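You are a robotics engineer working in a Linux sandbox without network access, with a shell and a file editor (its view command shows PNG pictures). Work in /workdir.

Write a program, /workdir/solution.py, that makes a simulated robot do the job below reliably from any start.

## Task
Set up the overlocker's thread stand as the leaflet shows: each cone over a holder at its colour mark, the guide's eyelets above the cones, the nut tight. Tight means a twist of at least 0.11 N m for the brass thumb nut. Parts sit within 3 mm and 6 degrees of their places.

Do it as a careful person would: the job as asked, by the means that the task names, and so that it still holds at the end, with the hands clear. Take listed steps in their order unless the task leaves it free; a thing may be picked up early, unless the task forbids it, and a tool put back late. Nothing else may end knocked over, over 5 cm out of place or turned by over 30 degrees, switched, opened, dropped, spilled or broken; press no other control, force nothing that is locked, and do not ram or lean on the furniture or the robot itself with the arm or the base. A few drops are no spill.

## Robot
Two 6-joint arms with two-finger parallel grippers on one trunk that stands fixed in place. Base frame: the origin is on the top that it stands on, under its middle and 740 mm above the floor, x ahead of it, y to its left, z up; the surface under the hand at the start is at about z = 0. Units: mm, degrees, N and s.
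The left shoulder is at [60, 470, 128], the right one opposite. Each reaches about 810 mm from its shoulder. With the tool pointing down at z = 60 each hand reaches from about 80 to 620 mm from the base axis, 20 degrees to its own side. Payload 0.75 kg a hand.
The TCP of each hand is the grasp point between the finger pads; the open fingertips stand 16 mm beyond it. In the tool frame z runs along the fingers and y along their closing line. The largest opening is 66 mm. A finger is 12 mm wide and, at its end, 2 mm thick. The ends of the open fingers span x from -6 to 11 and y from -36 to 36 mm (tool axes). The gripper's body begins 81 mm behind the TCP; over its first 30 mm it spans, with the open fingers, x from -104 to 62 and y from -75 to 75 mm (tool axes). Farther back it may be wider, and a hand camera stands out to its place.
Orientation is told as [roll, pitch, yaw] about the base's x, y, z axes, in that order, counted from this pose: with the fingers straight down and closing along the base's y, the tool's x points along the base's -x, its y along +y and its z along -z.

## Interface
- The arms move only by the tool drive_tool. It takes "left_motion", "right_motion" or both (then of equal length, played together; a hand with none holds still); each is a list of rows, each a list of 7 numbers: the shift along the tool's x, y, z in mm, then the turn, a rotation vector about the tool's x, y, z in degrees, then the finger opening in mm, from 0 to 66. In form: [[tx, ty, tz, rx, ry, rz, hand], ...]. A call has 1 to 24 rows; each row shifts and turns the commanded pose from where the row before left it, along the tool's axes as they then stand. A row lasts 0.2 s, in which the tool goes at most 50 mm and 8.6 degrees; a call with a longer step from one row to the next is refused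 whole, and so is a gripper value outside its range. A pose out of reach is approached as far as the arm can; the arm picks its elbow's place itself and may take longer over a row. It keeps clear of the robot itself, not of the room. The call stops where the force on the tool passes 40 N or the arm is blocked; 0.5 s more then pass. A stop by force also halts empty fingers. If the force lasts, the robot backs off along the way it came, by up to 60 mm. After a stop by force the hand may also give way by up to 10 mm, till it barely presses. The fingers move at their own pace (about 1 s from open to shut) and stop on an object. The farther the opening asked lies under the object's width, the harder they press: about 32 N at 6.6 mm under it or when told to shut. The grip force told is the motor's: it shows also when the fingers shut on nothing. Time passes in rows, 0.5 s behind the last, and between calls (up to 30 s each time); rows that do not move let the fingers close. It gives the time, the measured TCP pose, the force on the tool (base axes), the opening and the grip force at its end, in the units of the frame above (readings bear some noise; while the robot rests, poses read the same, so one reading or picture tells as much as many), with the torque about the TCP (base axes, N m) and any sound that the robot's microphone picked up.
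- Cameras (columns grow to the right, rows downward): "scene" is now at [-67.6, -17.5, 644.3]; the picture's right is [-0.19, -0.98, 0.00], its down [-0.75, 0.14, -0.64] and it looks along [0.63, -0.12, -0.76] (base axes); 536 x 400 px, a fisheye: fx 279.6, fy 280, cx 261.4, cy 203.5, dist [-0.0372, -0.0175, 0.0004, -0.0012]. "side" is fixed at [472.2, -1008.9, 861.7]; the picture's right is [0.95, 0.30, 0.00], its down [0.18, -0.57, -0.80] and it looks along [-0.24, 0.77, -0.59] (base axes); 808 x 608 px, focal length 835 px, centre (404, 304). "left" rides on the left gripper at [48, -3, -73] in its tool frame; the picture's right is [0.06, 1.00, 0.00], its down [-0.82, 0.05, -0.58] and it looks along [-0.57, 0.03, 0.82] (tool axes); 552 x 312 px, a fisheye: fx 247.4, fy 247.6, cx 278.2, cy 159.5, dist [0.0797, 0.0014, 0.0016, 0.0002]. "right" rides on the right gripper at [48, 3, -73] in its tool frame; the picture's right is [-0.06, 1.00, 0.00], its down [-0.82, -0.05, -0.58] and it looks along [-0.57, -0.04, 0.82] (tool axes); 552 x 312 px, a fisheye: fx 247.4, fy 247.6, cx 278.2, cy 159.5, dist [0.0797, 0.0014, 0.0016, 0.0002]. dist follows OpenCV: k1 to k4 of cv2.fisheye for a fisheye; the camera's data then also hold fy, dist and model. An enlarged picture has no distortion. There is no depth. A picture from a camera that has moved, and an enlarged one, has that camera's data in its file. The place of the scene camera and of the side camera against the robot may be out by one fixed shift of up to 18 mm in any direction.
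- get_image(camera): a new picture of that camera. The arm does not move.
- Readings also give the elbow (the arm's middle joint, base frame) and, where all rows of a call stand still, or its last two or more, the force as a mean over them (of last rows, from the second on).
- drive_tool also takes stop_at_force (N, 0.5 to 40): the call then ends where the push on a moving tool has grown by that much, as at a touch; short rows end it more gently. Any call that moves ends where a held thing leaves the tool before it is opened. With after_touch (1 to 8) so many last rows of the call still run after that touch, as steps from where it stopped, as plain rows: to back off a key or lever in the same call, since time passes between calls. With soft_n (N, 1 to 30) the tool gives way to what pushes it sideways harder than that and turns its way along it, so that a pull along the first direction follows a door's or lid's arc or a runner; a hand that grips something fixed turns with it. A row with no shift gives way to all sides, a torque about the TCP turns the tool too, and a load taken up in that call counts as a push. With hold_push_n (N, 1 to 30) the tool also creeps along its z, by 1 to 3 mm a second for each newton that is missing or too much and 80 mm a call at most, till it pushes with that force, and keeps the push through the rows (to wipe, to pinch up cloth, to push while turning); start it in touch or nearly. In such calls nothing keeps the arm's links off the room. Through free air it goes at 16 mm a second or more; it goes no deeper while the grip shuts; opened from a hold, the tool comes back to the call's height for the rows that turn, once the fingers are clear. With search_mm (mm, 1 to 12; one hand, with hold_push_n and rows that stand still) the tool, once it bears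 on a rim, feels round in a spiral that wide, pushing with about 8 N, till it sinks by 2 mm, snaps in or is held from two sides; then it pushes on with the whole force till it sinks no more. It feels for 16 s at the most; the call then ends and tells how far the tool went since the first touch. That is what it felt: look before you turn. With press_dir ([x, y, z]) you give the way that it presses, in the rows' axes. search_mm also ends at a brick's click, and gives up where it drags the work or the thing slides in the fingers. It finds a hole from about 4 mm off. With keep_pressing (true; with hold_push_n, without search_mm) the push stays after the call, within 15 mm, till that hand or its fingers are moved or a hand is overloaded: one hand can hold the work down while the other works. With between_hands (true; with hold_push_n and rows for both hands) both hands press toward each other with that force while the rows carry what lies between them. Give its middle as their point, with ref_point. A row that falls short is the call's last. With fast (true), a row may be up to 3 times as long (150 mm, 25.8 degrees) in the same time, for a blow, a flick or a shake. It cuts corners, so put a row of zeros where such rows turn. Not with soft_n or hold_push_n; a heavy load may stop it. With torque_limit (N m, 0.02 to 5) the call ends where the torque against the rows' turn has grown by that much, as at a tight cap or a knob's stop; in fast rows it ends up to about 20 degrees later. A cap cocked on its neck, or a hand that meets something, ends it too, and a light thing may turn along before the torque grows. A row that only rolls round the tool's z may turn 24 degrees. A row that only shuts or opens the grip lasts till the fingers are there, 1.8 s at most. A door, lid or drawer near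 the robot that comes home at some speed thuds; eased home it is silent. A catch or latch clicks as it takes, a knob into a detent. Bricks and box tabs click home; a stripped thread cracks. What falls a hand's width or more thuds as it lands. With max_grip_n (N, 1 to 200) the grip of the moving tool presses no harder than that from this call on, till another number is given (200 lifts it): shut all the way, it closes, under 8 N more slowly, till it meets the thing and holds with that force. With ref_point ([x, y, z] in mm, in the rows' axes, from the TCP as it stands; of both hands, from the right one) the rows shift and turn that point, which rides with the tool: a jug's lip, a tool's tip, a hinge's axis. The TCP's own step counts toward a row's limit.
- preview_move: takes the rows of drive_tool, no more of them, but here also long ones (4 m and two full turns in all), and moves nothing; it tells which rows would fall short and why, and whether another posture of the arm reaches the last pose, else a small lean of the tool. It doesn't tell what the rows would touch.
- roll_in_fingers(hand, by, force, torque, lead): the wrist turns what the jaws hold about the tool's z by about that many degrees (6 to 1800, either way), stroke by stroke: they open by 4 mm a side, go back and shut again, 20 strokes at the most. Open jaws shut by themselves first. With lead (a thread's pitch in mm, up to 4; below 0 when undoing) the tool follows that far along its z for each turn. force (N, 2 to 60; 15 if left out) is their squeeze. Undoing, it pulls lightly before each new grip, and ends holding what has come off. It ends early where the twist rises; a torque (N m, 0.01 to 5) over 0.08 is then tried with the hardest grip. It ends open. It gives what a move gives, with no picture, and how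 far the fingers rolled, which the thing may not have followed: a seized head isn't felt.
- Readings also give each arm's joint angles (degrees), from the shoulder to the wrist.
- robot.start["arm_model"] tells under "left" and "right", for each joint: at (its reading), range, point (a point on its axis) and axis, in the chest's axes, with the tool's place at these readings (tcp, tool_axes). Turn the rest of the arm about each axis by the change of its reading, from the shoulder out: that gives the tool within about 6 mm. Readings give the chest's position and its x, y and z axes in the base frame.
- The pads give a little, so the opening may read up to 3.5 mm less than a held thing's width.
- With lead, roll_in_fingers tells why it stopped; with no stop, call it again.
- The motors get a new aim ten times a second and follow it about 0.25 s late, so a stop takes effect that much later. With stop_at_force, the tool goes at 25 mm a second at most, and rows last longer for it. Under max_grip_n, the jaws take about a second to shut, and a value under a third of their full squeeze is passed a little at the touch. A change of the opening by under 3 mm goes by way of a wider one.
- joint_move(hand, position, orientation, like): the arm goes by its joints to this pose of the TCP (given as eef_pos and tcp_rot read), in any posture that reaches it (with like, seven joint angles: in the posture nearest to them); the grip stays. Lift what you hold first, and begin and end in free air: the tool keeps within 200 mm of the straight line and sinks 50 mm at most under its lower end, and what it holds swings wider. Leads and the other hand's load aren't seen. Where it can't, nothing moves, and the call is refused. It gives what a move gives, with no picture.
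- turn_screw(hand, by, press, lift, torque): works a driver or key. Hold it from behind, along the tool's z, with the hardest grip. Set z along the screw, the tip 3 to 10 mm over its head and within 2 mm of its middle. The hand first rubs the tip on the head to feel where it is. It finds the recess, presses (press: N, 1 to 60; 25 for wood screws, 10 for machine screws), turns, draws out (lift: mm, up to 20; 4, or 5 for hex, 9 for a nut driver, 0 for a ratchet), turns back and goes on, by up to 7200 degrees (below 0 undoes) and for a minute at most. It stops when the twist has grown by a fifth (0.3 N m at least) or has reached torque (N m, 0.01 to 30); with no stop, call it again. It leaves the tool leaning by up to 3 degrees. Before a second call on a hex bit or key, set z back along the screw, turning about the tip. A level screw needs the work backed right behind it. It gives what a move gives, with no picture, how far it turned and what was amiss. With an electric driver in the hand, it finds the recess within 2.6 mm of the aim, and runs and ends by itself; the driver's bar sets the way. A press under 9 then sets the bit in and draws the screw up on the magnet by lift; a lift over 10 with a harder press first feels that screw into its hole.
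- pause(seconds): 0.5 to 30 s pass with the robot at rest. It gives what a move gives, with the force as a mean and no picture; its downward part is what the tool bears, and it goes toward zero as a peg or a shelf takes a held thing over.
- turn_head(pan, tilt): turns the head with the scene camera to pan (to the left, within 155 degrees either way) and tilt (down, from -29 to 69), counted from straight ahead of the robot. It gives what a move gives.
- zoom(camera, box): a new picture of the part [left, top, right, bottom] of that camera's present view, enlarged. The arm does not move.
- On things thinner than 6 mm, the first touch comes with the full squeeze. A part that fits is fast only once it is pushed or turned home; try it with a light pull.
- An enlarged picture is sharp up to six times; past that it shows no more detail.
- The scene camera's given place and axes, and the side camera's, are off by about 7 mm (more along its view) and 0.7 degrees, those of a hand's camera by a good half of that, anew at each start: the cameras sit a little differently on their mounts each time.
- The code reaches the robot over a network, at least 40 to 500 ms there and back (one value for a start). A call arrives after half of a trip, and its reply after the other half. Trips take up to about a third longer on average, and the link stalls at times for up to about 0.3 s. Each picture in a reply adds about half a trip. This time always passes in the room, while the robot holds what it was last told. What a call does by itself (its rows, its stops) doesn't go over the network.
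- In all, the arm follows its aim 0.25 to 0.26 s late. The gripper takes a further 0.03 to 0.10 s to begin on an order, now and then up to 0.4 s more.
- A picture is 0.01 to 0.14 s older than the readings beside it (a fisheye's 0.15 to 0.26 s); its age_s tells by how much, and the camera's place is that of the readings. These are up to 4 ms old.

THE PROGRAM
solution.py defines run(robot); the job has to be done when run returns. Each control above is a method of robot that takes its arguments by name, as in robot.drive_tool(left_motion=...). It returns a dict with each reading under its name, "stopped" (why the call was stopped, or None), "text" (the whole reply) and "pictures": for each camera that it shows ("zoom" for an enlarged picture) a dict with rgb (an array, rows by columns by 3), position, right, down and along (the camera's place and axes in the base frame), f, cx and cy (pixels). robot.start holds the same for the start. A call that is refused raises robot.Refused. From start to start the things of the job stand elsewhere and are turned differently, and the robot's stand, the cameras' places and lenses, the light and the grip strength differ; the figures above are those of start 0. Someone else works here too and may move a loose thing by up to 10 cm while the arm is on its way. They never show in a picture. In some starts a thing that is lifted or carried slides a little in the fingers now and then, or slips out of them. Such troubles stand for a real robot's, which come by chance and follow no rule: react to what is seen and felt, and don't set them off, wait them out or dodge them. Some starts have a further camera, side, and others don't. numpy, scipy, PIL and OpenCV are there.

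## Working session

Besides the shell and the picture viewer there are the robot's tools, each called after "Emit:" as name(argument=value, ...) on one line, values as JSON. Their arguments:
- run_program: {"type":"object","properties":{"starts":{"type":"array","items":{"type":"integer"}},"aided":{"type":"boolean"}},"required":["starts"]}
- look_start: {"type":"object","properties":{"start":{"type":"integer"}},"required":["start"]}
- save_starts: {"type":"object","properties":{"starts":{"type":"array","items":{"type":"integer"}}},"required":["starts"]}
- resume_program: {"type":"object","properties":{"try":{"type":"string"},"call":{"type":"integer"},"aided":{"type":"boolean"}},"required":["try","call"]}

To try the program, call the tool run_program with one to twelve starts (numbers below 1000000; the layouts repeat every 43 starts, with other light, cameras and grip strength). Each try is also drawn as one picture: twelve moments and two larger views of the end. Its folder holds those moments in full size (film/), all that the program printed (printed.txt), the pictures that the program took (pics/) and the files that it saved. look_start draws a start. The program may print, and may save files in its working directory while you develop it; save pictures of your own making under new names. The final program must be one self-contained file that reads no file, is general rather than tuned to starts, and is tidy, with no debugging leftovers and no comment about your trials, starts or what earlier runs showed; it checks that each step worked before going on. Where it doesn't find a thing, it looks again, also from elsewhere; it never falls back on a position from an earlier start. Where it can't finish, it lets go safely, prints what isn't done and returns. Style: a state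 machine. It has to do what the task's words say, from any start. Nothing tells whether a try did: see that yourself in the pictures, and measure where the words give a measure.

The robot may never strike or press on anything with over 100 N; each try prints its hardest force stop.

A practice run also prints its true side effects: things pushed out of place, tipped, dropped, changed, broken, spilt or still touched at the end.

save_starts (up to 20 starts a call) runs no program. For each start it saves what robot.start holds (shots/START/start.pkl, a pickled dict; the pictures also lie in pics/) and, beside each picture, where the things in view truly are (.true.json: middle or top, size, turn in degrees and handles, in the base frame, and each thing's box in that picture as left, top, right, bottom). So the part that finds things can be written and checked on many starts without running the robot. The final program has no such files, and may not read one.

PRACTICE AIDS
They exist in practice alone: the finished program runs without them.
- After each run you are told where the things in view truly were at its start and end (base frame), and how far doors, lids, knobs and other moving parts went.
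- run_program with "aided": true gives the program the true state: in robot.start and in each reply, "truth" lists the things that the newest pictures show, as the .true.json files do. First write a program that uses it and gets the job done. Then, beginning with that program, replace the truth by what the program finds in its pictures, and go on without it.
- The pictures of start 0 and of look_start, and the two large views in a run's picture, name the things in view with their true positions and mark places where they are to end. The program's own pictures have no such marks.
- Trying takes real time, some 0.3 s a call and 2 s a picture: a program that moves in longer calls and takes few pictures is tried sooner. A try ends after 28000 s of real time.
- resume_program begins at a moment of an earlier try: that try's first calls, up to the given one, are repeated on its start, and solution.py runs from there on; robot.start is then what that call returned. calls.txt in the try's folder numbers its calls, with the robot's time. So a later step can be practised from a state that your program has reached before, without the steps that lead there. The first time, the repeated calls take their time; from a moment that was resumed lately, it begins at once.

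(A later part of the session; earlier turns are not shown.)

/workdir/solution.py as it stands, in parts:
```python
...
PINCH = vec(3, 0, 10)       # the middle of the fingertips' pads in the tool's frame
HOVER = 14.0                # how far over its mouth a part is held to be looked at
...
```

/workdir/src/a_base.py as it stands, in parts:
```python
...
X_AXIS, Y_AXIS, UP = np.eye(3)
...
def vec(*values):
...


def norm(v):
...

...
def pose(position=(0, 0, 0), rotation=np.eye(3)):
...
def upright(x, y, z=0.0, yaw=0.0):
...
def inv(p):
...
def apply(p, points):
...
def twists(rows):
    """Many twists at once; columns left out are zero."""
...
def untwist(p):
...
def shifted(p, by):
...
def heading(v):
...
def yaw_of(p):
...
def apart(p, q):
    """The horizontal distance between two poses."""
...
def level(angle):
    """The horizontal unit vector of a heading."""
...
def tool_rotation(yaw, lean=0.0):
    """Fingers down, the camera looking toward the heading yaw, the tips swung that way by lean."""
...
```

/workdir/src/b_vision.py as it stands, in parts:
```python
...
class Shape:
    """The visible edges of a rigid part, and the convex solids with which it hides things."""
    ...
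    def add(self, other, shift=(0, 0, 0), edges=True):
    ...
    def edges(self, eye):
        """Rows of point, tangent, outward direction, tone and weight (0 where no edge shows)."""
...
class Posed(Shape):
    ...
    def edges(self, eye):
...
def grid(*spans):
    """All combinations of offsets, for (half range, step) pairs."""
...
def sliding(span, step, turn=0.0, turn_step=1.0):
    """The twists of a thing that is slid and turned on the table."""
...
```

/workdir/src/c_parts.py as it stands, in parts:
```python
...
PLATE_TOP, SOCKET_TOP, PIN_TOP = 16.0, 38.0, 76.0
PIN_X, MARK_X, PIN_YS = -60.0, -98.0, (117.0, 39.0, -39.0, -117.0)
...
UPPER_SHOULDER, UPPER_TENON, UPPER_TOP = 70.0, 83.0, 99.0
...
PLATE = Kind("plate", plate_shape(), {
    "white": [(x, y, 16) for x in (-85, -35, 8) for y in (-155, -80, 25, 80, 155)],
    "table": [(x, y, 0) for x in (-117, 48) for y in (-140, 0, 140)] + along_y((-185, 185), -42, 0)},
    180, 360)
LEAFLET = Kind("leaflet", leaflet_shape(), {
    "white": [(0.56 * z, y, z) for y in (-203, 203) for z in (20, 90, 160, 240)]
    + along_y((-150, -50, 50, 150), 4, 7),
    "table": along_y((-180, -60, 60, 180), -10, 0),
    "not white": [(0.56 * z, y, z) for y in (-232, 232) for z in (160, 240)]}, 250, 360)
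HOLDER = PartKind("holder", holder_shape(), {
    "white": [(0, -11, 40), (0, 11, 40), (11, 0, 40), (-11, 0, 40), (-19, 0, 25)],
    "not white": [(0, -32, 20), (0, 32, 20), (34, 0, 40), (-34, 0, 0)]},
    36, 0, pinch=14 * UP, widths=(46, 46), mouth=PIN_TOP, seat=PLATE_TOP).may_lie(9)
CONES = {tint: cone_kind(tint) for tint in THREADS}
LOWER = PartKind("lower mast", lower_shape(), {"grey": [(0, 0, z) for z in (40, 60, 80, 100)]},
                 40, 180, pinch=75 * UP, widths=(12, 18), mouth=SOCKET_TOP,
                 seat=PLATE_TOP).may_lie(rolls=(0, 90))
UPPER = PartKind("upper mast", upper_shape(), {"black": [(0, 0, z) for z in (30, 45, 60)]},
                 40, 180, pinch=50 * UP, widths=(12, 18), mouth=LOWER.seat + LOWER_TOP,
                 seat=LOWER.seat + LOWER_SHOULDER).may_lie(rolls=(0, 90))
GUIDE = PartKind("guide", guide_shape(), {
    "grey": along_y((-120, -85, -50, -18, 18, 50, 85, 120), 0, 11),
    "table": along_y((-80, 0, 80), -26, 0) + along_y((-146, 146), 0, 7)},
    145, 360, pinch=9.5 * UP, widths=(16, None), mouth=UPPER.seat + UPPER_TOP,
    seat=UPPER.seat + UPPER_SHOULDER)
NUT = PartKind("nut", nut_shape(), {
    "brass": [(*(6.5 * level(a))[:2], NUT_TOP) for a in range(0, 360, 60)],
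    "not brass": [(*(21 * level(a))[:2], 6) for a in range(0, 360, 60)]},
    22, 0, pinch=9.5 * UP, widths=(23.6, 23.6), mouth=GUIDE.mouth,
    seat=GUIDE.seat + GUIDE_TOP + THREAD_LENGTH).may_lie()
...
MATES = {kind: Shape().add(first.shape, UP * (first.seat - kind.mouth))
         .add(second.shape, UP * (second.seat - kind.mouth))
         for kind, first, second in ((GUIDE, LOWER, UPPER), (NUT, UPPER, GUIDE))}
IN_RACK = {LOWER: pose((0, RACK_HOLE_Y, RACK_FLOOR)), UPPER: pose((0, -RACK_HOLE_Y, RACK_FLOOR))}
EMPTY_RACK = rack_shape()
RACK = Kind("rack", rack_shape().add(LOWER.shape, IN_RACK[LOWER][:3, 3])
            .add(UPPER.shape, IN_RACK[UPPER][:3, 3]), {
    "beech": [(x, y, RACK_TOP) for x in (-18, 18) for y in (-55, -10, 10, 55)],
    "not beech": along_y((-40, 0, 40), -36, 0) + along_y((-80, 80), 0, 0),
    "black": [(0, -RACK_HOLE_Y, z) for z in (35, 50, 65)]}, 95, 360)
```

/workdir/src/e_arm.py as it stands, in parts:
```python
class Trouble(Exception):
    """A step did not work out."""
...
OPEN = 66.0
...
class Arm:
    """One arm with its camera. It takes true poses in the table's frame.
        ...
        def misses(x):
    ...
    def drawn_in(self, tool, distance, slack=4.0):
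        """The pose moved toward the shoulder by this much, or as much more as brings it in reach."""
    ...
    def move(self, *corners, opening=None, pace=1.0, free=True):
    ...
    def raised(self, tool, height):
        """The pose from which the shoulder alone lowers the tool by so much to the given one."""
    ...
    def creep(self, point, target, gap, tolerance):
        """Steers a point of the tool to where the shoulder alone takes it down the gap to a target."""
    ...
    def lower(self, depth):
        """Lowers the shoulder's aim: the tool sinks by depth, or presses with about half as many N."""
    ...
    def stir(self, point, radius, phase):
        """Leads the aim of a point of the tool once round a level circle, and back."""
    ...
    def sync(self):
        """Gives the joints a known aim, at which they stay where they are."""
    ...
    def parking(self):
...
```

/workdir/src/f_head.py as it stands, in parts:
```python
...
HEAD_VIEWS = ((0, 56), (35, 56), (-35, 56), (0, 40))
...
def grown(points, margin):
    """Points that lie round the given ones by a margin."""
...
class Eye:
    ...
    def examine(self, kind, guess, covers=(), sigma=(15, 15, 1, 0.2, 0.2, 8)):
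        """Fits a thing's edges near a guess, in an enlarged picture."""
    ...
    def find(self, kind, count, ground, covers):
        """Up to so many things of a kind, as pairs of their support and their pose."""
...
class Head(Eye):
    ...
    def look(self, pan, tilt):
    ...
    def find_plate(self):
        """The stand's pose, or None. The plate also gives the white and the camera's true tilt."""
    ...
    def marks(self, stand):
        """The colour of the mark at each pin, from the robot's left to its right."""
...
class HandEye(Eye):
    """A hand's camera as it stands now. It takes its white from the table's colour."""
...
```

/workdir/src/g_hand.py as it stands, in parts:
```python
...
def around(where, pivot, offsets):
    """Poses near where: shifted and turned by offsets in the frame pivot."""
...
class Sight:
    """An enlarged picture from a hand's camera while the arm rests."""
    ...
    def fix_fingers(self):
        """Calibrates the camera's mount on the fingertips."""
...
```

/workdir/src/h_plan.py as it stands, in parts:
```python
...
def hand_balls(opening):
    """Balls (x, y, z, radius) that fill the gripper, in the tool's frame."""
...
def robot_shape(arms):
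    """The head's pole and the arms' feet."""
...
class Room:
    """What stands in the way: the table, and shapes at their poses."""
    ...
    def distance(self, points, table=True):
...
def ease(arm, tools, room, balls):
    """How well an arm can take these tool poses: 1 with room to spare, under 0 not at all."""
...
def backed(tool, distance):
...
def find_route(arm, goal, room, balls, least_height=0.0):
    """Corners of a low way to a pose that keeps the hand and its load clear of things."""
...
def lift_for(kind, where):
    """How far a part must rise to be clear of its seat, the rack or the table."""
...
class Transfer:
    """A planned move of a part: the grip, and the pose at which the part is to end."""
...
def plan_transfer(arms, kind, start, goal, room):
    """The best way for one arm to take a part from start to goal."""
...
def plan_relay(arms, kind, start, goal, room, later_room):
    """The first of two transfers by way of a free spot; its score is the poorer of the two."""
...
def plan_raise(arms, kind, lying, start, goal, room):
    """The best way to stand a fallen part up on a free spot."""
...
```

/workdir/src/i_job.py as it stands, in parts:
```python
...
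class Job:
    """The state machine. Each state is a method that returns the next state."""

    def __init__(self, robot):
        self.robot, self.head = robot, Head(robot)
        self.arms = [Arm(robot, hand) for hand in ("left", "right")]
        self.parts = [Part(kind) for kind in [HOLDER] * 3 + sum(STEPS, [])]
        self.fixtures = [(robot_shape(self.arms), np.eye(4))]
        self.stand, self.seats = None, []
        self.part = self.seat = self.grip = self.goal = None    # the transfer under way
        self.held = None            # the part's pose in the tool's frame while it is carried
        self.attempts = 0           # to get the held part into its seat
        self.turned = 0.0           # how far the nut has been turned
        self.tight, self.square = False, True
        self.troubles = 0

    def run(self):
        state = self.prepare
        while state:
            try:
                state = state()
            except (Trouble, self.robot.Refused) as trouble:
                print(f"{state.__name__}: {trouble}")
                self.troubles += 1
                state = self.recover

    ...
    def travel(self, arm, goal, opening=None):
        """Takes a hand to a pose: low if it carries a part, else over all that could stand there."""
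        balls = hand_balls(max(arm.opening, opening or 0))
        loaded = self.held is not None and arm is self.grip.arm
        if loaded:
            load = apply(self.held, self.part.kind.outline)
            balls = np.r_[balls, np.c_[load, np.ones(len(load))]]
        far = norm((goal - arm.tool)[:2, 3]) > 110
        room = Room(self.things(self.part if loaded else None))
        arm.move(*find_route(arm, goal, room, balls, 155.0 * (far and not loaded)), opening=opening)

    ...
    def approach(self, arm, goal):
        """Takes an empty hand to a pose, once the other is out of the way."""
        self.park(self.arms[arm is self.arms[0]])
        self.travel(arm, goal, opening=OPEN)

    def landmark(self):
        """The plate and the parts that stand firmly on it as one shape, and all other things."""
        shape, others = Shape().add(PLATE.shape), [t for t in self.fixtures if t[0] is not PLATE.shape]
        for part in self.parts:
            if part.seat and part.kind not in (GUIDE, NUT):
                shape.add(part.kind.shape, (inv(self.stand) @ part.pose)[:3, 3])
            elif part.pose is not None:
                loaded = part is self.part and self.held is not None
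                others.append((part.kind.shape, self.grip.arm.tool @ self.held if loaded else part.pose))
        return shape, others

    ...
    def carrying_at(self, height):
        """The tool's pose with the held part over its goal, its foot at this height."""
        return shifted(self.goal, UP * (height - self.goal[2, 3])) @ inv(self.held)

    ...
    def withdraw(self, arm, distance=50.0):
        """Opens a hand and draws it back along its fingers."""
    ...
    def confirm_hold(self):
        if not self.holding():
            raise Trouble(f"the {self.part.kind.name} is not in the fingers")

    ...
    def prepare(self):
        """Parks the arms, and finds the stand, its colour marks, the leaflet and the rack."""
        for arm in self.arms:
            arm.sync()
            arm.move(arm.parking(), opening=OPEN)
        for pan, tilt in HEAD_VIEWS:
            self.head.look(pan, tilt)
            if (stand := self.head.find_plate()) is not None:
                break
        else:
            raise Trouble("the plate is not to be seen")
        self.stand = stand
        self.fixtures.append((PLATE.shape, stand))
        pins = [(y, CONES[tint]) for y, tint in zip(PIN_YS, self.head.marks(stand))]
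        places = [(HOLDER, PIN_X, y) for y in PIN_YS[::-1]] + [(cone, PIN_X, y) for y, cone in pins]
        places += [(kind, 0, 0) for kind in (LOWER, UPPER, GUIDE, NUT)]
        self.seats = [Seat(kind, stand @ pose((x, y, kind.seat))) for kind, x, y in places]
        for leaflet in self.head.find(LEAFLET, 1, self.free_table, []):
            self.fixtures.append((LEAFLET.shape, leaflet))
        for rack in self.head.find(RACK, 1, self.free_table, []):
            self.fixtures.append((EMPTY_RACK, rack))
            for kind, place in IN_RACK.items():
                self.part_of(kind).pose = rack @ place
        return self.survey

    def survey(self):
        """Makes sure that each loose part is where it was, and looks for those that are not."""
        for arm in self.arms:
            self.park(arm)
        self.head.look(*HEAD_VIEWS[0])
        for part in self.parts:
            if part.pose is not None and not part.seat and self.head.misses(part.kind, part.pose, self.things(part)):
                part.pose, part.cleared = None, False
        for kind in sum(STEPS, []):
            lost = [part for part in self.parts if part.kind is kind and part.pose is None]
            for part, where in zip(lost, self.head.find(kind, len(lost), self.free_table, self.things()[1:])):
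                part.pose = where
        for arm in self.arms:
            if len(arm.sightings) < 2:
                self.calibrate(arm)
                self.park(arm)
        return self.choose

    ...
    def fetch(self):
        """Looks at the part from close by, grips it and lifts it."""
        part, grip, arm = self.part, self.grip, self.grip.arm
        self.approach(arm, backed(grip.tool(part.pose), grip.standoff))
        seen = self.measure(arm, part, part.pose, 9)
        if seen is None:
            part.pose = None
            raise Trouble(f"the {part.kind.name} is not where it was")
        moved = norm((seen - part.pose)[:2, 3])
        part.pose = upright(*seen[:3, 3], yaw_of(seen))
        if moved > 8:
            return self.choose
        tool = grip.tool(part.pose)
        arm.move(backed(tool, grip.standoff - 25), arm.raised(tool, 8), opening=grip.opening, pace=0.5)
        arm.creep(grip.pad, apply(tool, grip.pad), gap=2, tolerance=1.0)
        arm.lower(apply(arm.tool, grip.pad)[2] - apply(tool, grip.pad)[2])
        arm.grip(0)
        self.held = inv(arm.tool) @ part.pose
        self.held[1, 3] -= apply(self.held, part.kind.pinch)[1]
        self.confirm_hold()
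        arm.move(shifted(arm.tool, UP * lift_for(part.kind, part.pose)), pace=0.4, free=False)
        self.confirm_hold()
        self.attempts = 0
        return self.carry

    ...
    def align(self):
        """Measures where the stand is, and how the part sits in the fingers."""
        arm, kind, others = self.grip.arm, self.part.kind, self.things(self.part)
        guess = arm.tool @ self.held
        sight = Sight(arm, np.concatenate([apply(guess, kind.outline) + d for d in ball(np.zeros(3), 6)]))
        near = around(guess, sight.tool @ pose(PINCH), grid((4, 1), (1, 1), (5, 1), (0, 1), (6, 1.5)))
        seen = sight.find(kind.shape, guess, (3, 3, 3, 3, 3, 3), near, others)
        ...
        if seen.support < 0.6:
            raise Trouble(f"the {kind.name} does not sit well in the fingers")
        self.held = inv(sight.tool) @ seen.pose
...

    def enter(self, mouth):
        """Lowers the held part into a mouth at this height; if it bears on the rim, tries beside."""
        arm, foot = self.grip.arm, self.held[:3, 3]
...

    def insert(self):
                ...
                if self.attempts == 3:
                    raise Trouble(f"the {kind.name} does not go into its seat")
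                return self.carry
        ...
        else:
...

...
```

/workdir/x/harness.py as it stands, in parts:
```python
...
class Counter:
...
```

View /workdir/start0/pics/000_scene.png

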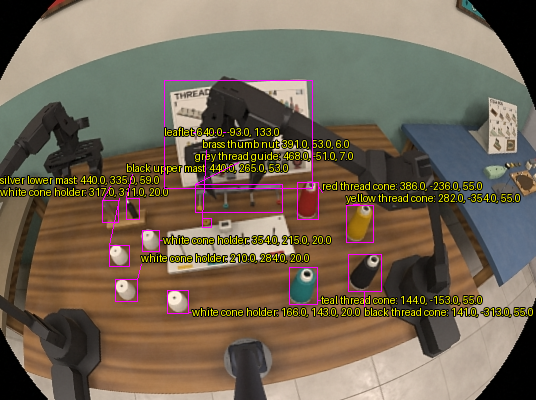

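```bash
cd /workdir; for r in 025_start0 025_start2 025_start3 025_start13; do echo == $r; grep -B1 " release$" runs/$r/log.txt | grep lower | cut -c1-110; grep "HEAD.*\(mast\|guide\)" runs/$r/log.txt; done
```

```text
== 025_start0
   lower 10.5 [ 0.29  0.16 15.86 -0.   -0.13 -0.09] F [-1.6 -2.7 16.6] g 43.6
   lower 12.6 [-0.55 -0.62 16.04  0.1   0.05  0.02] F [-7.8 19.8  6. ] g 45.0
   lower 10.0 [ 0.99 -0.27 15.38  0.34  0.2   0.27] F [-5.8 12.5  8.6] g 44.7
   lower 10.5 [ 0.19 -0.97 14.26  0.58  0.05  0.06] F [-5.4  9.1 13. ] g 45.0
   lower 9.8 [ 0.82 -0.71  0.2  -0.13  0.06 -0.33] F [-0.1  0.1  9.9] g 21.8
   lower 4.3 [ 0.63 -0.88 15.83 -0.05 -0.17  0.01] F [ -6.2 -17.2  -0.4] g 44.3
   lower 1.2 [-0.16 -0.14 16.14  0.42  0.05  0.09] F [2.8 6.5 6. ] g 42.8
   lower 1.1 [-0.49  0.72 16.12 -0.    0.22 -0.47] F [ 2.1  6.4 12.8] g 44.9
   lower 1.4 [-0.61 -0.08 15.79  0.26 -0.18 -0.08] F [-3.1 -4.6  0.8] g 44.1
   lower 8.7 [ 0.73  0.04 16.29  0.28 -0.34  0.07] F [-10.8  21.3   6.2] g 17.2
   lower 11.2 [  0.34  -1.59 105.17  -0.14  -0.11  -0.17] F [-11.1  16.9   2.9] g 10.8
   lower 9.6 [  0.61   1.22 175.64   0.2   -0.01  -0.07] F [ 2.   0.6 11.6] g 15.6
   lower 4.8 [  0.98  -0.03 195.48   0.48   0.85  -0.44] F [-3.9  8.7  3.4] g 21.8
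   HEAD lower mast 0.98 n249 [ 0.17  0.08  0.01  0.04 -0.03  1.01] hand [ 0.22 -0.32  1.13  0.   -0.31  0.08]
   HEAD upper mast 0.94 n238 [ 1.43  0.11  0.02 -0.04  0.   -1.96] hand [-0.41  0.27 -1.61 -0.52 -0.05 -0.09]
   HEAD guide 0.97 n634 [ 0.07 -0.23  0.1  -0.   -0.08  0.05] hand [-0.12  0.99  0.82  0.09 -0.09  0.04]
== 025_start2
   lower 11.1 [ 1.64  0.21 14.14 -0.26 -0.01 -0.36] F [-8.  -6.9 14.2] g 43.4
   lower 10.8 [ 1.44  0.09 15.64 -0.17 -0.09 -0.32] F [-2.5 -4.8 20.8] g 42.2
   lower 9.1 [-0.29 -0.95 15.35  0.09  0.14 -0.07] F [-2.9  4.3 10. ] g 44.6
   lower 8.6 [ 0.14 -0.03 14.45 -0.06  0.09 -0.05] F [-3.3  7.1  9.5] g 44.0
   lower 7.5 [ 1.8  -0.51  0.55 -0.35 -0.18  0.27] F [-1.4  0.4 10. ] g 22.3
   lower 1.1 [ 1.42  1.81 15.69  0.18 -0.08  0.21] F [1.5 2.7 9.4] g 44.6
   lower 1.8 [-1.58  0.57 15.92  0.54  0.2   0.33] F [ 0.3 -0.3  5.1] g 44.6
   lower 1.4 [-0.19  0.88 15.85  0.13 -0.04 -0.  ] F [-0.7  0.7  8.4] g 44.3
   lower 3.1 [ 0.06 -0.02 15.41  0.05  0.09  0.  ] F [ 0.  -0.9  4.6] g 44.6
   lower 9.1 [ 0.32 -1.15  0.65 -0.17  0.06  0.16] F [-3.5 13.9  5.8] g 10.8
   lower 8.2 [ 0.56  0.64 16.31  0.17  0.05 -0.07] F [-7.4 -9.   6.8] g 10.8
   lower 9.8 [  1.06  -0.25 106.13  -0.27   0.17   0.41] F [ 3.4 -2.5 10.2] g 10.8
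   lower 11.2 [  1.01   1.74 175.96  -0.12  -0.02   0.06] F [-12.3 -15.    1.5] g 15.2
   lower 3.4 [  0.22   0.97 194.16  -1.44   0.09  -0.06] F [-4.6 -5.4  2.6] g 21.7
   HEAD lower mast 0.83 n216 [ 0.86 -0.07  0.01 -0.02  0.01  0.2 ] hand [ 0.4   0.44  0.51  0.14 -0.06  0.1 ]
   HEAD upper mast 0.86 n300 [ 1.92 -1.4   0.03  0.02  0.02  0.1 ] hand [ 1.39 -0.49 -1.29  0.06  0.29  0.22]
   HEAD guide 0.98 n642 [ 1.49 -0.29 -0.03 -0.03 -0.02  0.04] hand [ 0.38  0.68  0.24 -0.02 -0.1   0.03]
== 025_start3
   lower 8.6 [-0.44 -0.01 16.54 -0.22  0.18  0.  ] F [-0.5 16.3  7. ] g 45.0
   lower 10.1 [ 0.54  0.91 15.97  0.28  0.07  0.22] F [-3.5 19.5  6.7] g 42.5
   lower 8.7 [ 0.5  -0.24 16.2  -0.16  0.15  0.18] F [  1.9 -12.5  19.4] g 45.0
   lower 11.0 [ 0.   -0.09 16.2   0.07 -0.13  0.09] F [-1.8  7.7 11.9] g 43.5
   lower 7.9 [ 0.06  1.14  0.3   0.12 -0.22  0.08] F [-3.   3.1  7.1] g 22.0
   lower 2.7 [-0.13 -0.19 14.87  0.04  0.01 -0.11] F [-0.4 -2.5  5.8] g 42.8
   lower 1.1 [ 0.04 -0.42 15.59  0.16 -0.02  0.08] F [2.2 8.8 2.8] g 44.5
   lower 1.1 [-0.24  0.46 16.35 -0.02 -0.    0.15] F [-0.3 -0.6  0.2] g 42.5
   lower 1.1 [ 0.05  0.37 15.47 -0.14  0.05  0.34] F [0.8 1.6 4.8] g 43.8
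   lower 3.0 [-0.39  0.15 15.16 -0.01  0.03  0.25] F [ 0.3 -2.   4.6] g 43.0
   lower 8.8 [ 0.33 -0.11 16.67  0.11  0.03 -0.03] F [-3.6 10.7 11. ] g 17.0
   lower 9.3 [ -0.21   0.13 104.97   0.68   0.05  -0.04] F [-4.7 17.4  1.4] g 10.8
   lower 10.7 [ -0.19  -0.04 175.63  -0.45  -0.14   0.17] F [ -4.8 -12.6   6.3] g 15.5
   lower 2.5 [ -0.43   0.67 195.11  -1.49  -0.93   0.28] F [-1.2 -5.9  2.5] g 22.8
   HEAD lower mast 0.85 n220 [ 0.26  0.3   0.02 -0.02 -0.01  0.39] hand [-0.21  0.04  0.79 -0.   -0.15 -0.34]
   HEAD upper mast 0.90 n230 [ 1.03  0.62  0.03 -0.01  0.07  0.14] hand [ 0.14  0.55  0.75 -0.4  -0.08  0.39]
   HEAD guide 0.98 n623 [ 0.51 -0.78 -0.02  0.12  0.23  0.08] hand [-0.11 -0.94 -0.18  0.05 -0.17  0.17]
== 025_start13
   lower 10.1 [-0.14  0.28 15.65  0.08  0.05 -0.29] F [-4.8 -3.6 20.3] g 41.6
   lower 9.9 [ 0.39  0.5  16.15 -0.02  0.11  0.05] F [-10.  -10.1  17.2] g 44.3
   lower 10.9 [ 0.26 -0.03 16.11 -0.06 -0.   -0.17] F [-3.9 -6.6 13.1] g 41.5
   lower 6.1 [ 0.5   0.31 14.01 -0.21 -0.09  0.14] F [-1.4  5.5  7. ] g 42.0
   lower 10.0 [ 2.87  0.22  1.18  0.44 -0.68 -0.4 ] F [-1.1 -4.  16.7] g 22.1
   lower 1.8 [-0.37  0.11 16.8  -0.1   0.09 -0.13] F [ 2.7  4.7 14.3] g 44.5
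   lower 2.8 [-0.55  0.26 16.3   0.08  0.22  0.13] F [-2.4 -4.   7.2] g 44.7
   lower 1.5 [-0.38  0.09 16.16  0.3   0.24 -0.36] F [0.6 2.4 5.6] g 44.5
   lower 1.7 [-0.47  0.32 15.68 -0.12  0.19  0.2 ] F [-3.3 -0.8  4.7] g 42.5
   lower 6.8 [ 0.16 -0.89 -0.   -0.16 -0.31  0.1 ] F [0.6 1.1 8.5] g 11.1
   lower 12.3 [ 0.52  0.54 15.82 -0.24  0.33 -0.06] F [-5.9 -5.6 12.9] g 17.0
   lower 8.5 [  0.07  -0.97 105.93  -0.13   0.36   0.55] F [-6.  12.7  4.1] g 10.8
   lower 11.0 [ -0.14  -0.27 105.38  -0.55   0.44   0.12] F [ 3.7  3.5 17.7] g 10.8
   lower 9.7 [ -0.29  -0.05 174.87  -0.5    0.09   0.01] F [-11.3 -11.1   4.6] g 15.2
   lower 3.8 [  1.02   1.44 195.17  -0.7    0.62   0.33] F [-2.8 -3.5  1.3] g 21.8
   HEAD lower mast 0.95 n299 [ 0.18  0.38  0.05 -0.02 -0.01 -0.07] hand [ 0.84  0.85  0.52 -0.08 -0.01 -0.03]
   HEAD upper mast 0.89 n310 [ 0.46 -1.04  0.07  0.05  0.01 -1.58] hand [-0.54 -1.54  1.29 -0.05  0.15  0.57]
   HEAD guide 0.97 n614 [-0.62 -0.84  0.02 -0.09 -0.08 -0.32] hand [-0.44 -0.35  0.5   0.18 -0.04 -0.33]
```

```bash
cd /workdir; cp src/i_job.py x/i_job_025.py; cat > src/i_scene.py <<'EOF'
# ------------------------------------------------------------------ what is known of the table

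STEPS = ([HOLDER], list(CONES.values()), [LOWER], [UPPER], [GUIDE], [NUT])


class Part:
    """A loose part: where it is (None while that is unknown), and the seat that it fills."""

    def __init__(self, kind):
        self.kind = self.form = kind    # the form is one of kind.fallen while it lies on its side
        self.pose = self.seat = None
        self.cleared = False            # it can still be fetched when its turn comes
        self.dropped = False            # it may have fallen over, or onto the plate
        self.doubts = 0                 # how often a hand did not find it where it was seen
        self.nudges = 0

    def lose(self, dropped=False):
        self.pose = self.seat = None
        self.cleared, self.dropped = False, self.dropped or dropped


class Seat:
    def __init__(self, kind, where):
        self.kind, self.pose = kind, where
        self.step = next(i for i, kinds in enumerate(STEPS) if kind in kinds)


class Scene:
    """The stand with its seats, the loose parts, and the fixtures that are in the way."""

    def __init__(self, arms, stand, marks):
        self.stand, self.robot_body = stand, (robot_shape(arms), np.eye(4))
        self.fixtures = {PLATE: (PLATE.shape, stand)}
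        self.parts = [Part(kind) for kind in [HOLDER] * 3 + sum(STEPS, [])]
        places = [(HOLDER, PIN_X, y) for y in PIN_YS[::-1]]
        places += [(CONES[tint], PIN_X, y) for tint, y in zip(marks, PIN_YS)]
        places += [(kind, 0, 0) for kind in (LOWER, UPPER, GUIDE, NUT)]
        self.seats = [Seat(kind, stand @ pose((x, y, kind.seat))) for kind, x, y in places]

    def part_of(self, kind):
        return next(part for part in self.parts if part.kind is kind)

    def open_seats(self):
        return [seat for seat in self.seats if all(part.seat is not seat for part in self.parts)]

    def loose(self, kind):
        return [part for part in self.parts
                if part.kind is kind and part.pose is not None and not part.seat]

    def lost(self, kinds):
        return [part for part in self.parts if part.kind in kinds and part.pose is None]

    def things(self, without=None):
        """The shape and pose of all that is on the table."""
        return [*self.fixtures.values()] + [(part.form.shape, part.pose) for part in self.parts
                                            if part is not without and part.pose is not None]

    def room(self, without=None):
        return Room([self.robot_body] + self.things(without))

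    def room_at(self, step):
        """What will be in the way at a step, when the parts before it are in their seats."""
        seated = [(seat.kind.shape, seat.pose) for seat in self.seats if seat.step < step]
        return Room([self.robot_body, *self.fixtures.values()] + seated)

    def landmark(self, held=None):
        """The plate and the parts that stand firmly on it as one shape, and all other things."""
        shape = Shape().add(PLATE.shape)
        others = [thing for kind, thing in self.fixtures.items() if kind is not PLATE]
        for part in self.parts:
            if part.seat and part.kind not in MATES:
                shape.add(part.kind.shape, (inv(self.stand) @ part.seat.pose)[:3, 3]
                          + (inv(part.seat.pose) @ part.pose)[:3, 3] * (1, 1, 0))
            elif part.pose is not None and part is not held:
                others.append((part.form.shape, part.pose))
        return shape, others

    def ground(self, places, plate=False):
        """Those of the places on the table that are free; with plate, also those on the plate."""
        if plate:
            x, y, _ = (apply(inv(self.stand), places) - PLATE_MIDDLE).T
            on_plate = (np.abs(x) < PLATE_SIZE[0] / 2) & (np.abs(y) < PLATE_SIZE[1] / 2)
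            places = np.c_[places[:, :2], PLATE_TOP * on_plate]
        room = self.room()
        return np.concatenate([some[room.distance(some + 5 * UP, table=False) > 2]
                               for some in np.array_split(places, 1 + len(places) // 5000)])

    def verify(self, eye):
        """Forgets the places of the loose parts that a camera does not see there any more."""
        for part in self.parts:
            if part in self.loose(part.kind) and eye.misses(part.form, part.pose, self.things(part)):
                part.lose()

    def seek(self, eye, thorough=False):
        """Looks in a camera's view for all that has no known place."""
        for kind, shape in ((LEAFLET, LEAFLET.shape), (RACK, EMPTY_RACK)):
            for _, where in eye.find(kind, int(kind not in self.fixtures), self.ground, []):
                self.fixtures[kind] = shape, where
                for mast in self.lost(IN_RACK) if kind is RACK else ():
                    mast.pose = where @ IN_RACK[mast.kind]
        for kind in sum(STEPS, []):
            lost = self.lost([kind])
            anyhow = thorough or any(part.dropped for part in lost)
            ground = functools.partial(self.ground, plate=anyhow)
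            finds = [(support, where, form) for form in [kind] + kind.fallen * anyhow
                     for support, where in eye.find(form, len(lost), ground, self.things())]
            for support, where, form in sorted(finds, key=lambda find: -find[0]):
                sure = lost and support > min(0.85, 0.55 + 0.08 * lost[0].doubts)
                if sure and len(ground(where[None, :3, 3])):
                    part = lost.pop(0)
                    part.form, part.pose = form, where


EOF
rm src/i_job.py; cat > src/j_job.py <<'EOF'
# ----------------------------------------------------------------------------------- the job

MOST_TROUBLES = 30
TIGHT = 0.15            # N m; the twist to which the nut is turned
RUN_DOWN = 1750.0       # degrees after which the nut is still clear of the guide
LONGEST_RUN = 5000.0
# From where the left hand's camera looks for lost parts: x, y and heading. The right mirrors it.
VANTAGES = ((260, 330, -40), (430, 260, -90), (150, 150, 0), (200, 450, 0))
# From where a hand's camera looks at the plate: off the arm's bearing, lean and height.
CALIBRATIONS = ((0, 0, 190), (-45, 12, 175), (45, 0, 200), (0, 25, 175), (20, 10, 220), (-20, 5, 230),
                (0, 15, 240))


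class Job:
    """The state machine. Each state is a method that returns the next state."""

    def __init__(self, robot):
        self.robot, self.head, self.scene = robot, Head(robot), None
        self.arms = [Arm(robot, hand) for hand in ("left", "right")]
        self.part = self.seat = self.grip = self.goal = None    # the transfer under way
        self.held = None            # the part's pose in the tool's frame while it is carried
        self.attempts = 0           # to get the held part into its seat
        self.turned = 0.0           # how far the nut has been turned
        self.tight, self.square = False, True
        self.troubles = collections.Counter()   # by the name of the state

    def run(self):
        state = self.prepare
        while state:
            state = self.step(state)

    def step(self, state):
        try:
            return state()
        except (Trouble, self.robot.Refused, ValueError) as trouble:
            print(f"{state.__name__}: {trouble}")
            self.troubles[state.__name__] += 1
            hopeless = sum(self.troubles.values()) > MOST_TROUBLES or self.troubles["search"] > 1
            return self.finish if hopeless else self.recover

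    # Moves that several states use.

    def travel(self, arm, goal, opening=None):
        """Takes a hand to a pose: low if it carries a part, else over all that could stand there."""
        balls = hand_balls(max(arm.opening, opening or 0))
        loaded = self.held is not None and arm is self.grip.arm
        if loaded:
            load = apply(self.held, self.part.kind.outline)
            balls = np.r_[balls, np.c_[load, np.ones(len(load))]]
        height = 155.0 if apart(goal, arm.tool) > 110 and not loaded else 0.0
        room = self.scene.room(self.part if loaded else None)
        arm.move(*find_route(arm, goal, room, balls, height), opening=opening)

    def park(self, arm):
        if not arm.parked():
            self.travel(arm, arm.parking())

    def approach(self, arm, goal):
        """Takes an empty hand to a pose, once the other is out of the way."""
        self.park(self.arms[arm is self.arms[0]])
        self.travel(arm, goal, opening=OPEN)

    def overlook(self):
        """Clears the head's view and takes a picture."""
        for arm in self.arms:
            self.park(arm)
        self.head.look(*HEAD_VIEWS[0])

    def close_in(self):
        """Takes the hand before the part, and measures it from there; gives how far off it was."""
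        part, grip = self.part, self.grip
        self.approach(grip.arm, backed(grip.tool(part.pose), grip.standoff))
        for slack in (9, 28):
            seen = self.measure(grip.arm, part, part.pose, slack, 3 if part.form is part.kind else 9)
            if seen is not None:
                moved, part.pose = apart(seen, part.pose), upright(*seen[:3, 3], yaw_of(seen))
                return moved
        part.doubts += 1
        part.lose()
        raise Trouble(f"the {part.kind.name} is not where it was")

    def seize(self):
        """Grips the part that the hand stands before."""
        part, grip, arm = self.part, self.grip, self.grip.arm
        tool = grip.tool(part.pose)
        arm.move(backed(tool, grip.standoff - 25), arm.raised(tool, 8), opening=grip.opening, pace=0.5)
        arm.creep(grip.pad, apply(tool, grip.pad), gap=2, tolerance=1.0)
        arm.lower(apply(arm.tool, grip.pad)[2] - apply(tool, grip.pad)[2])
        arm.grip(0)
        if abs(arm.opening - grip.width) > 5.5:
            raise Trouble(f"the fingers miss the {part.kind.name}")
        held = inv(arm.tool) @ part.pose
        held[1, 3] -= apply(held, grip.pinch)[1]
        self.held, part.pose, part.form = held @ part.form.rest, part.pose @ part.form.rest, part.kind

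    def confirm_hold(self):
        if not self.grip.arm.holds():
            raise Trouble(f"the {self.part.kind.name} is not in the fingers")

    def foot_height(self):
        return (self.grip.arm.tool @ self.held)[2, 3]

    def carrying_at(self, height):
        """The tool's pose with the held part over its goal, its foot at this height."""
        return shifted(self.goal, UP * (height - self.goal[2, 3])) @ inv(self.held)

    def enter(self, mouth):
        """Lowers the held part into a mouth at this height; if it bears on the rim, tries beside."""
        arm, foot, tool = self.grip.arm, self.held[:3, 3], self.carrying_at(mouth)
        hops = [y * Y_AXIS for y in (1.4, -1.4, 2.8, -2.8)]
        if mouth == self.part.kind.mouth:
            hops = [1.7 * level(a) for a in range(0, 360, 60)]
            arm.move(shifted(tool, HOVER * UP), pace=0.3)
        for hop in [np.zeros(3)] + hops:
            aim = shifted(tool, self.goal[:3, :3] @ hop)
            arm.move(arm.raised(aim, 7), pace=0.15)
            arm.creep(foot, apply(aim, foot), gap=2.5, tolerance=0.5)
            arm.lower(self.foot_height() - mouth + 8)
            for turn, radius in enumerate((2.5, 4)):
                if self.foot_height() > mouth - 3.5:
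                    arm.stir(foot, radius, 180 * turn)
            if self.foot_height() < mouth - 3.5:
                return True
            arm.lower(-4)
        return False

    def sink(self):
        """Takes the held part down from its mouth into its seat; True if it gets there."""
        arm, kind, foot = self.grip.arm, self.part.kind, self.held[:3, 3]
        tool = self.carrying_at(kind.seat)
        if kind in CONES.values():      # it has play on its holder
            arm.move(arm.raised(tool, 6), pace=0.2)
            arm.creep(foot, apply(tool, foot), gap=2, tolerance=0.6)
            arm.lower(self.foot_height() - kind.seat + 1)
        elif kind is NUT:
            arm.lower(self.foot_height() - kind.seat + 2)
        else:
            drift = ((arm.tool @ self.held) - self.goal)[:3, 3] * (1, 1, 0)
            arm.move(shifted(tool, drift / 2 + 2 * UP), pace=0.2, free=False)
            arm.lower(min(self.foot_height() - kind.seat + 8, 16))
        return self.foot_height() < kind.seat + 3.5

    # Looks that several states use.

    def measure(self, arm, part, guess, slack, turn=3):
        """The pose of a part at rest, which may be off the guess by slack and turn, or None."""
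        form = part.form
        sight = Sight(arm, grown(apply(guess, form.outline), slack + 4))
        near = guess @ twists(sliding(slack, max(1, slack / 14), turn * bool(form.period), turn / 3))
        sigma = (max(8, slack), max(8, slack), 2, 0.5, 0.5, turn)
        seen = sight.find(form.shape, guess, sigma, near, self.scene.things(part))
        return seen.pose if seen.support > 0.62 and seen.count > 30 else None

    def measure_hold(self):
        """The part's pose in the tool's frame, or None. It may have slid or swung in the fingers."""
        arm, kind = self.grip.arm, self.part.kind
        slides = grid((14, 2), (0, 1), (20, 2), (0, 1), (24, 4)) + (0, 0, 14, 0, 0)
        for offsets, slack in ((grid((4, 1), (1, 1), (5, 1), (0, 1), (6, 1.5)), 3), (slides, 15)):
            guess = arm.tool @ self.held
            sight = Sight(arm, grown(apply(guess, kind.outline), 2 * slack))
            near = around(guess, sight.tool @ pose(PINCH), offsets)
            seen = sight.find(kind.shape, guess, [slack] * 6, near, self.scene.things(self.part))
            if seen.support > 0.66:
                return inv(sight.tool) @ seen.pose
        return None

    def fix_stand(self, arm):
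        """Calibrates an arm on the plate and on what stands on it."""
        stand, loaded = self.scene.stand, self.held is not None
        shape, others = self.scene.landmark(self.part if loaded else None)
        others += [(self.part.kind.shape, arm.tool @ self.held)] if loaded else []
        outline = apply(stand, shape.edges(apply(inv(stand), arm.tool[:3, 3]))[:, :3])
        return Sight(arm, outline).fix_stand(shape, stand, others)

    def fix_stud(self, arm, kind, where):
        """Corrects an arm by where its camera sees the stud, past the guide or the nut at a pose."""
        stud = self.scene.stand @ pose(NUT.mouth * UP)
        sight = Sight(arm, apply(stud, np.r_[grown(0 * UP, 25), grown(-45 * UP, 45)]))
        others = [(cone.shape, self.scene.part_of(cone).pose) for cone in CONES.values()]
        near = stud @ twists(grid((4, 1), (4, 1), (3, 1.5), (0, 1), (0, 1), (4.5, 1.5)))
        seen = sight.find(MATES[kind], stud, (2, 2, 2, 0.8, 0.8, 3), near,
                          others + [(kind.shape, where)])
        if seen.support > 0.6 and seen.count > 40:
            arm.foot = arm.foot + (stud - seen.pose)[:3, 3]

    def eyes(self):
        """Cameras at one place after another: the head's turned about, then the hands'."""
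        for pan, tilt in HEAD_VIEWS:
            self.head.look(pan, tilt)
            yield self.head
        for arm, (x, y, yaw) in itertools.product(self.arms, VANTAGES):
            side = np.sign(arm.chain.shoulder[1])
            tool = pose((x, side * y, 270), tool_rotation(side * yaw))
            if ease(arm, [tool], self.scene.room(), hand_balls(OPEN)) > 0.7:
                self.approach(arm, tool)
                yield HandEye(arm, self.head)

    def plan(self, seat, early=False):
        """Sets up a transfer for a seat, or to a spot on the way there; False if there is none.

        Early, it sets up only a transfer of a part that the steps before it would put out of reach."""
        def rooms(part):
            now = self.scene.room(part)
            return now, self.scene.room_at(seat.step) if early else now

        parts = sorted(self.scene.loose(seat.kind), key=lambda part: apart(part.pose, seat.pose))
        standing = [part for part in parts if part.form is part.kind]
        plans = [(plan_transfer(self.arms, seat.kind, part.pose, seat.pose, rooms(part)[1]), part, seat)
                 for part in standing]
        best = max(plans, key=lambda plan: plan[0].score, default=(Transfer(), None, None))
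        if standing and best[0].score < 0.5:
            relay = plan_relay(self.arms, seat.kind, standing[0].pose, seat.pose, *rooms(standing[0]))
            if relay.score > 1.35 * best[0].score:
                best = relay, standing[0], None
        for part in parts:
            if part not in standing and best[0].score <= 0:
                best = plan_raise(self.arms, part.form, part.pose, seat.pose, rooms(part)[0]), part, None
        transfer, self.part, self.seat = best
        self.grip, self.goal = transfer.grip, transfer.goal
        if early and self.seat:
            self.part.cleared = transfer.score > 0
            return False
        return transfer.score > 0

    # The states.

    def prepare(self):
        """Parks the arms, and finds the stand and its colour marks."""
        for arm in self.arms:
            arm.sync()
            arm.move(arm.parking(), opening=OPEN)
        for pan, tilt in HEAD_VIEWS:
            self.head.look(pan, tilt)
            if (stand := self.head.find_plate()) is not None:
                self.scene = Scene(self.arms, stand, self.head.marks(stand))
                return self.survey
        raise Trouble("the plate is not to be seen")

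    def survey(self):
        self.overlook()
        return self.take_stock

    def take_stock(self):
        """Makes sure that each loose part is where it was, and looks for those that are not."""
        self.scene.verify(self.head)
        self.scene.seek(self.head)
        return self.choose if all(arm.calibrated() for arm in self.arms) else self.calibrate

    def calibrate(self):
        """Each hand's camera looks at its fingertips and at the plate from several postures."""
        middle = apply(self.scene.stand, PLATE_MIDDLE)
        for arm, (i, (askew, lean, height)) in itertools.product(self.arms, enumerate(CALIBRATIONS)):
            yaw = heading(middle - arm.chain.shoulder) + askew
            place = middle - (90 + 3 * lean) * level(yaw) + height * UP
            tool = arm.drawn_in(pose(place, tool_rotation(yaw, lean)), 0, slack=45)
            if arm.calibrated(4) or ease(arm, [tool], self.scene.room(), hand_balls(OPEN)) < 1:
                continue
            self.approach(arm, tool, 30 if i % 2 else OPEN)
            if len(arm.finger_fits) < 2:
                tips = itertools.product((-15, 15), vec(1, -1) * (arm.opening / 2 + 16), (22, -10))
                Sight(arm, apply(arm.tool, list(tips))).fix_fingers()
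            self.fix_stand(arm)
        if not all(arm.calibrated() for arm in self.arms):
            raise Trouble("a hand's camera does not find its fingers or the plate")
        return self.choose

    def choose(self):
        """Picks what to do next: the first open seat's part, or what is left once all are seated."""
        seats, self.grip = self.scene.open_seats(), None
        if not self.square:
            return self.straighten
        if not seats:
            return self.finish if self.tight or self.turned >= LONGEST_RUN else self.tighten
        step = seats[0].step
        if self.scene.lost(STEPS[step]) or any(part.dropped for part in self.scene.lost(sum(STEPS, []))):
            return self.search
        for seat in seats[-2:]:
            if 0 < step < seat.step and not self.scene.part_of(seat.kind).cleared:
                if self.plan(seat, early=True):
                    return self.fetch
        for seat in seats:
            if seat.step == step and self.plan(seat):
                return self.fetch
        for part in self.scene.loose(seats[0].kind):
            part.doubts += 1
            part.lose()
        raise Trouble(f"no {seats[0].kind.name} is within reach")

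    def search(self):
        """Looks for the lost parts from other places, standing or fallen."""
        kinds = sum(STEPS, [])
        for eye in self.eyes():
            self.scene.seek(eye, thorough=True)
            if not self.scene.lost(kinds):
                return self.choose
        for part in self.scene.lost(kinds):
            part.doubts, part.dropped = 0, False
        if lost := self.scene.lost(STEPS[self.scene.open_seats()[0].step]):
            raise Trouble(f"the {lost[0].kind.name} is not to be seen")
        return self.choose

    def fetch(self):
        """Looks at the part from close by, grips it and lifts it."""
        if self.close_in() > 8:
            return self.choose
        arm, lift = self.grip.arm, lift_for(self.part.form, self.part.pose)
        self.seize()
        arm.move(shifted(arm.tool, UP * lift), pace=0.4, free=False)
        self.confirm_hold()
        self.attempts = 0
        return self.carry

    def carry(self):
        """Takes the part over its goal."""
        hover = self.carrying_at(HOVER + (self.part.kind.mouth if self.seat else 0))
        if self.seat and self.part.kind is GUIDE:       # it would hide the stud
            hover = shifted(hover, -22 * self.goal[:3, 0])
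        self.travel(self.grip.arm, hover)
        self.confirm_hold()
        return self.align

    def align(self):
        """Measures how the part sits in the fingers, and where the stand is."""
        arm, kind, held = self.grip.arm, self.part.kind, self.measure_hold()
        self.confirm_hold()
        if held is None and self.seat:
            raise Trouble(f"the {kind.name} does not sit well in the fingers")
        if held is not None:
            change, self.held = untwist(inv(self.held) @ held), held
            if max(norm(change[:3]), norm(change[3:5])) > 7 and self.attempts < 4:
                self.attempts += 1
                return self.carry
        self.fix_stand(arm)
        if self.seat and kind in MATES:
            self.fix_stud(arm, kind, arm.tool @ self.held)
        return self.insert if self.seat else self.set_down

    def insert(self):
        """Puts the part into its seat; where that fails, it rises for another look."""
        kind = self.part.kind
        mouths = [kind.mouth] + [UPPER.seat + UPPER_TENON] * (kind is GUIDE)
        if all(self.enter(mouth) for mouth in mouths) and self.sink():
            self.confirm_hold()
            return self.release
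        self.grip.arm.move(self.carrying_at(kind.mouth + HOVER), pace=0.3, free=False)
        self.attempts += 1
        if self.attempts >= 4:
            raise Trouble(f"the {kind.name} does not go into its seat")
        return self.carry

    def set_down(self):
        """Stands the part on the table."""
        arm = self.grip.arm
        arm.move(arm.raised(self.carrying_at(0), 5), pace=0.15)
        arm.lower(self.foot_height() + 4)
        self.confirm_hold()
        return self.release

    def release(self):
        self.part.pose, self.part.cleared, self.part.dropped = self.goal, False, False
        self.held = None
        self.grip.arm.withdraw(self.grip.standoff)
        return self.check

    def check(self):
        """Looks whether the part stands where it should: with the hand's camera, then the head's."""
        part, on_masts = self.part, self.seat and self.part.kind in MATES    # these may be left leaning
        near = self.measure(self.grip.arm, part, self.goal, 14 if on_masts else 6, 6)
        part.pose = self.goal if near is None else near
        self.overlook()
        seen = self.head.examine(part.kind, part.pose, self.scene.things(part), (8, 8, 0.3, 0.2, 0.2, 4))
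        if seen.support > 0.75 and not on_masts:
            seen = self.head.examine(part.kind, shifted(part.pose, (self.goal - part.pose)[2, 3] * UP),
                                     self.scene.things(part), (8, 8, 0.3, 0.2, 0.2, 4))
        return self.take_stock
EOF
```

```text
(no output)
```

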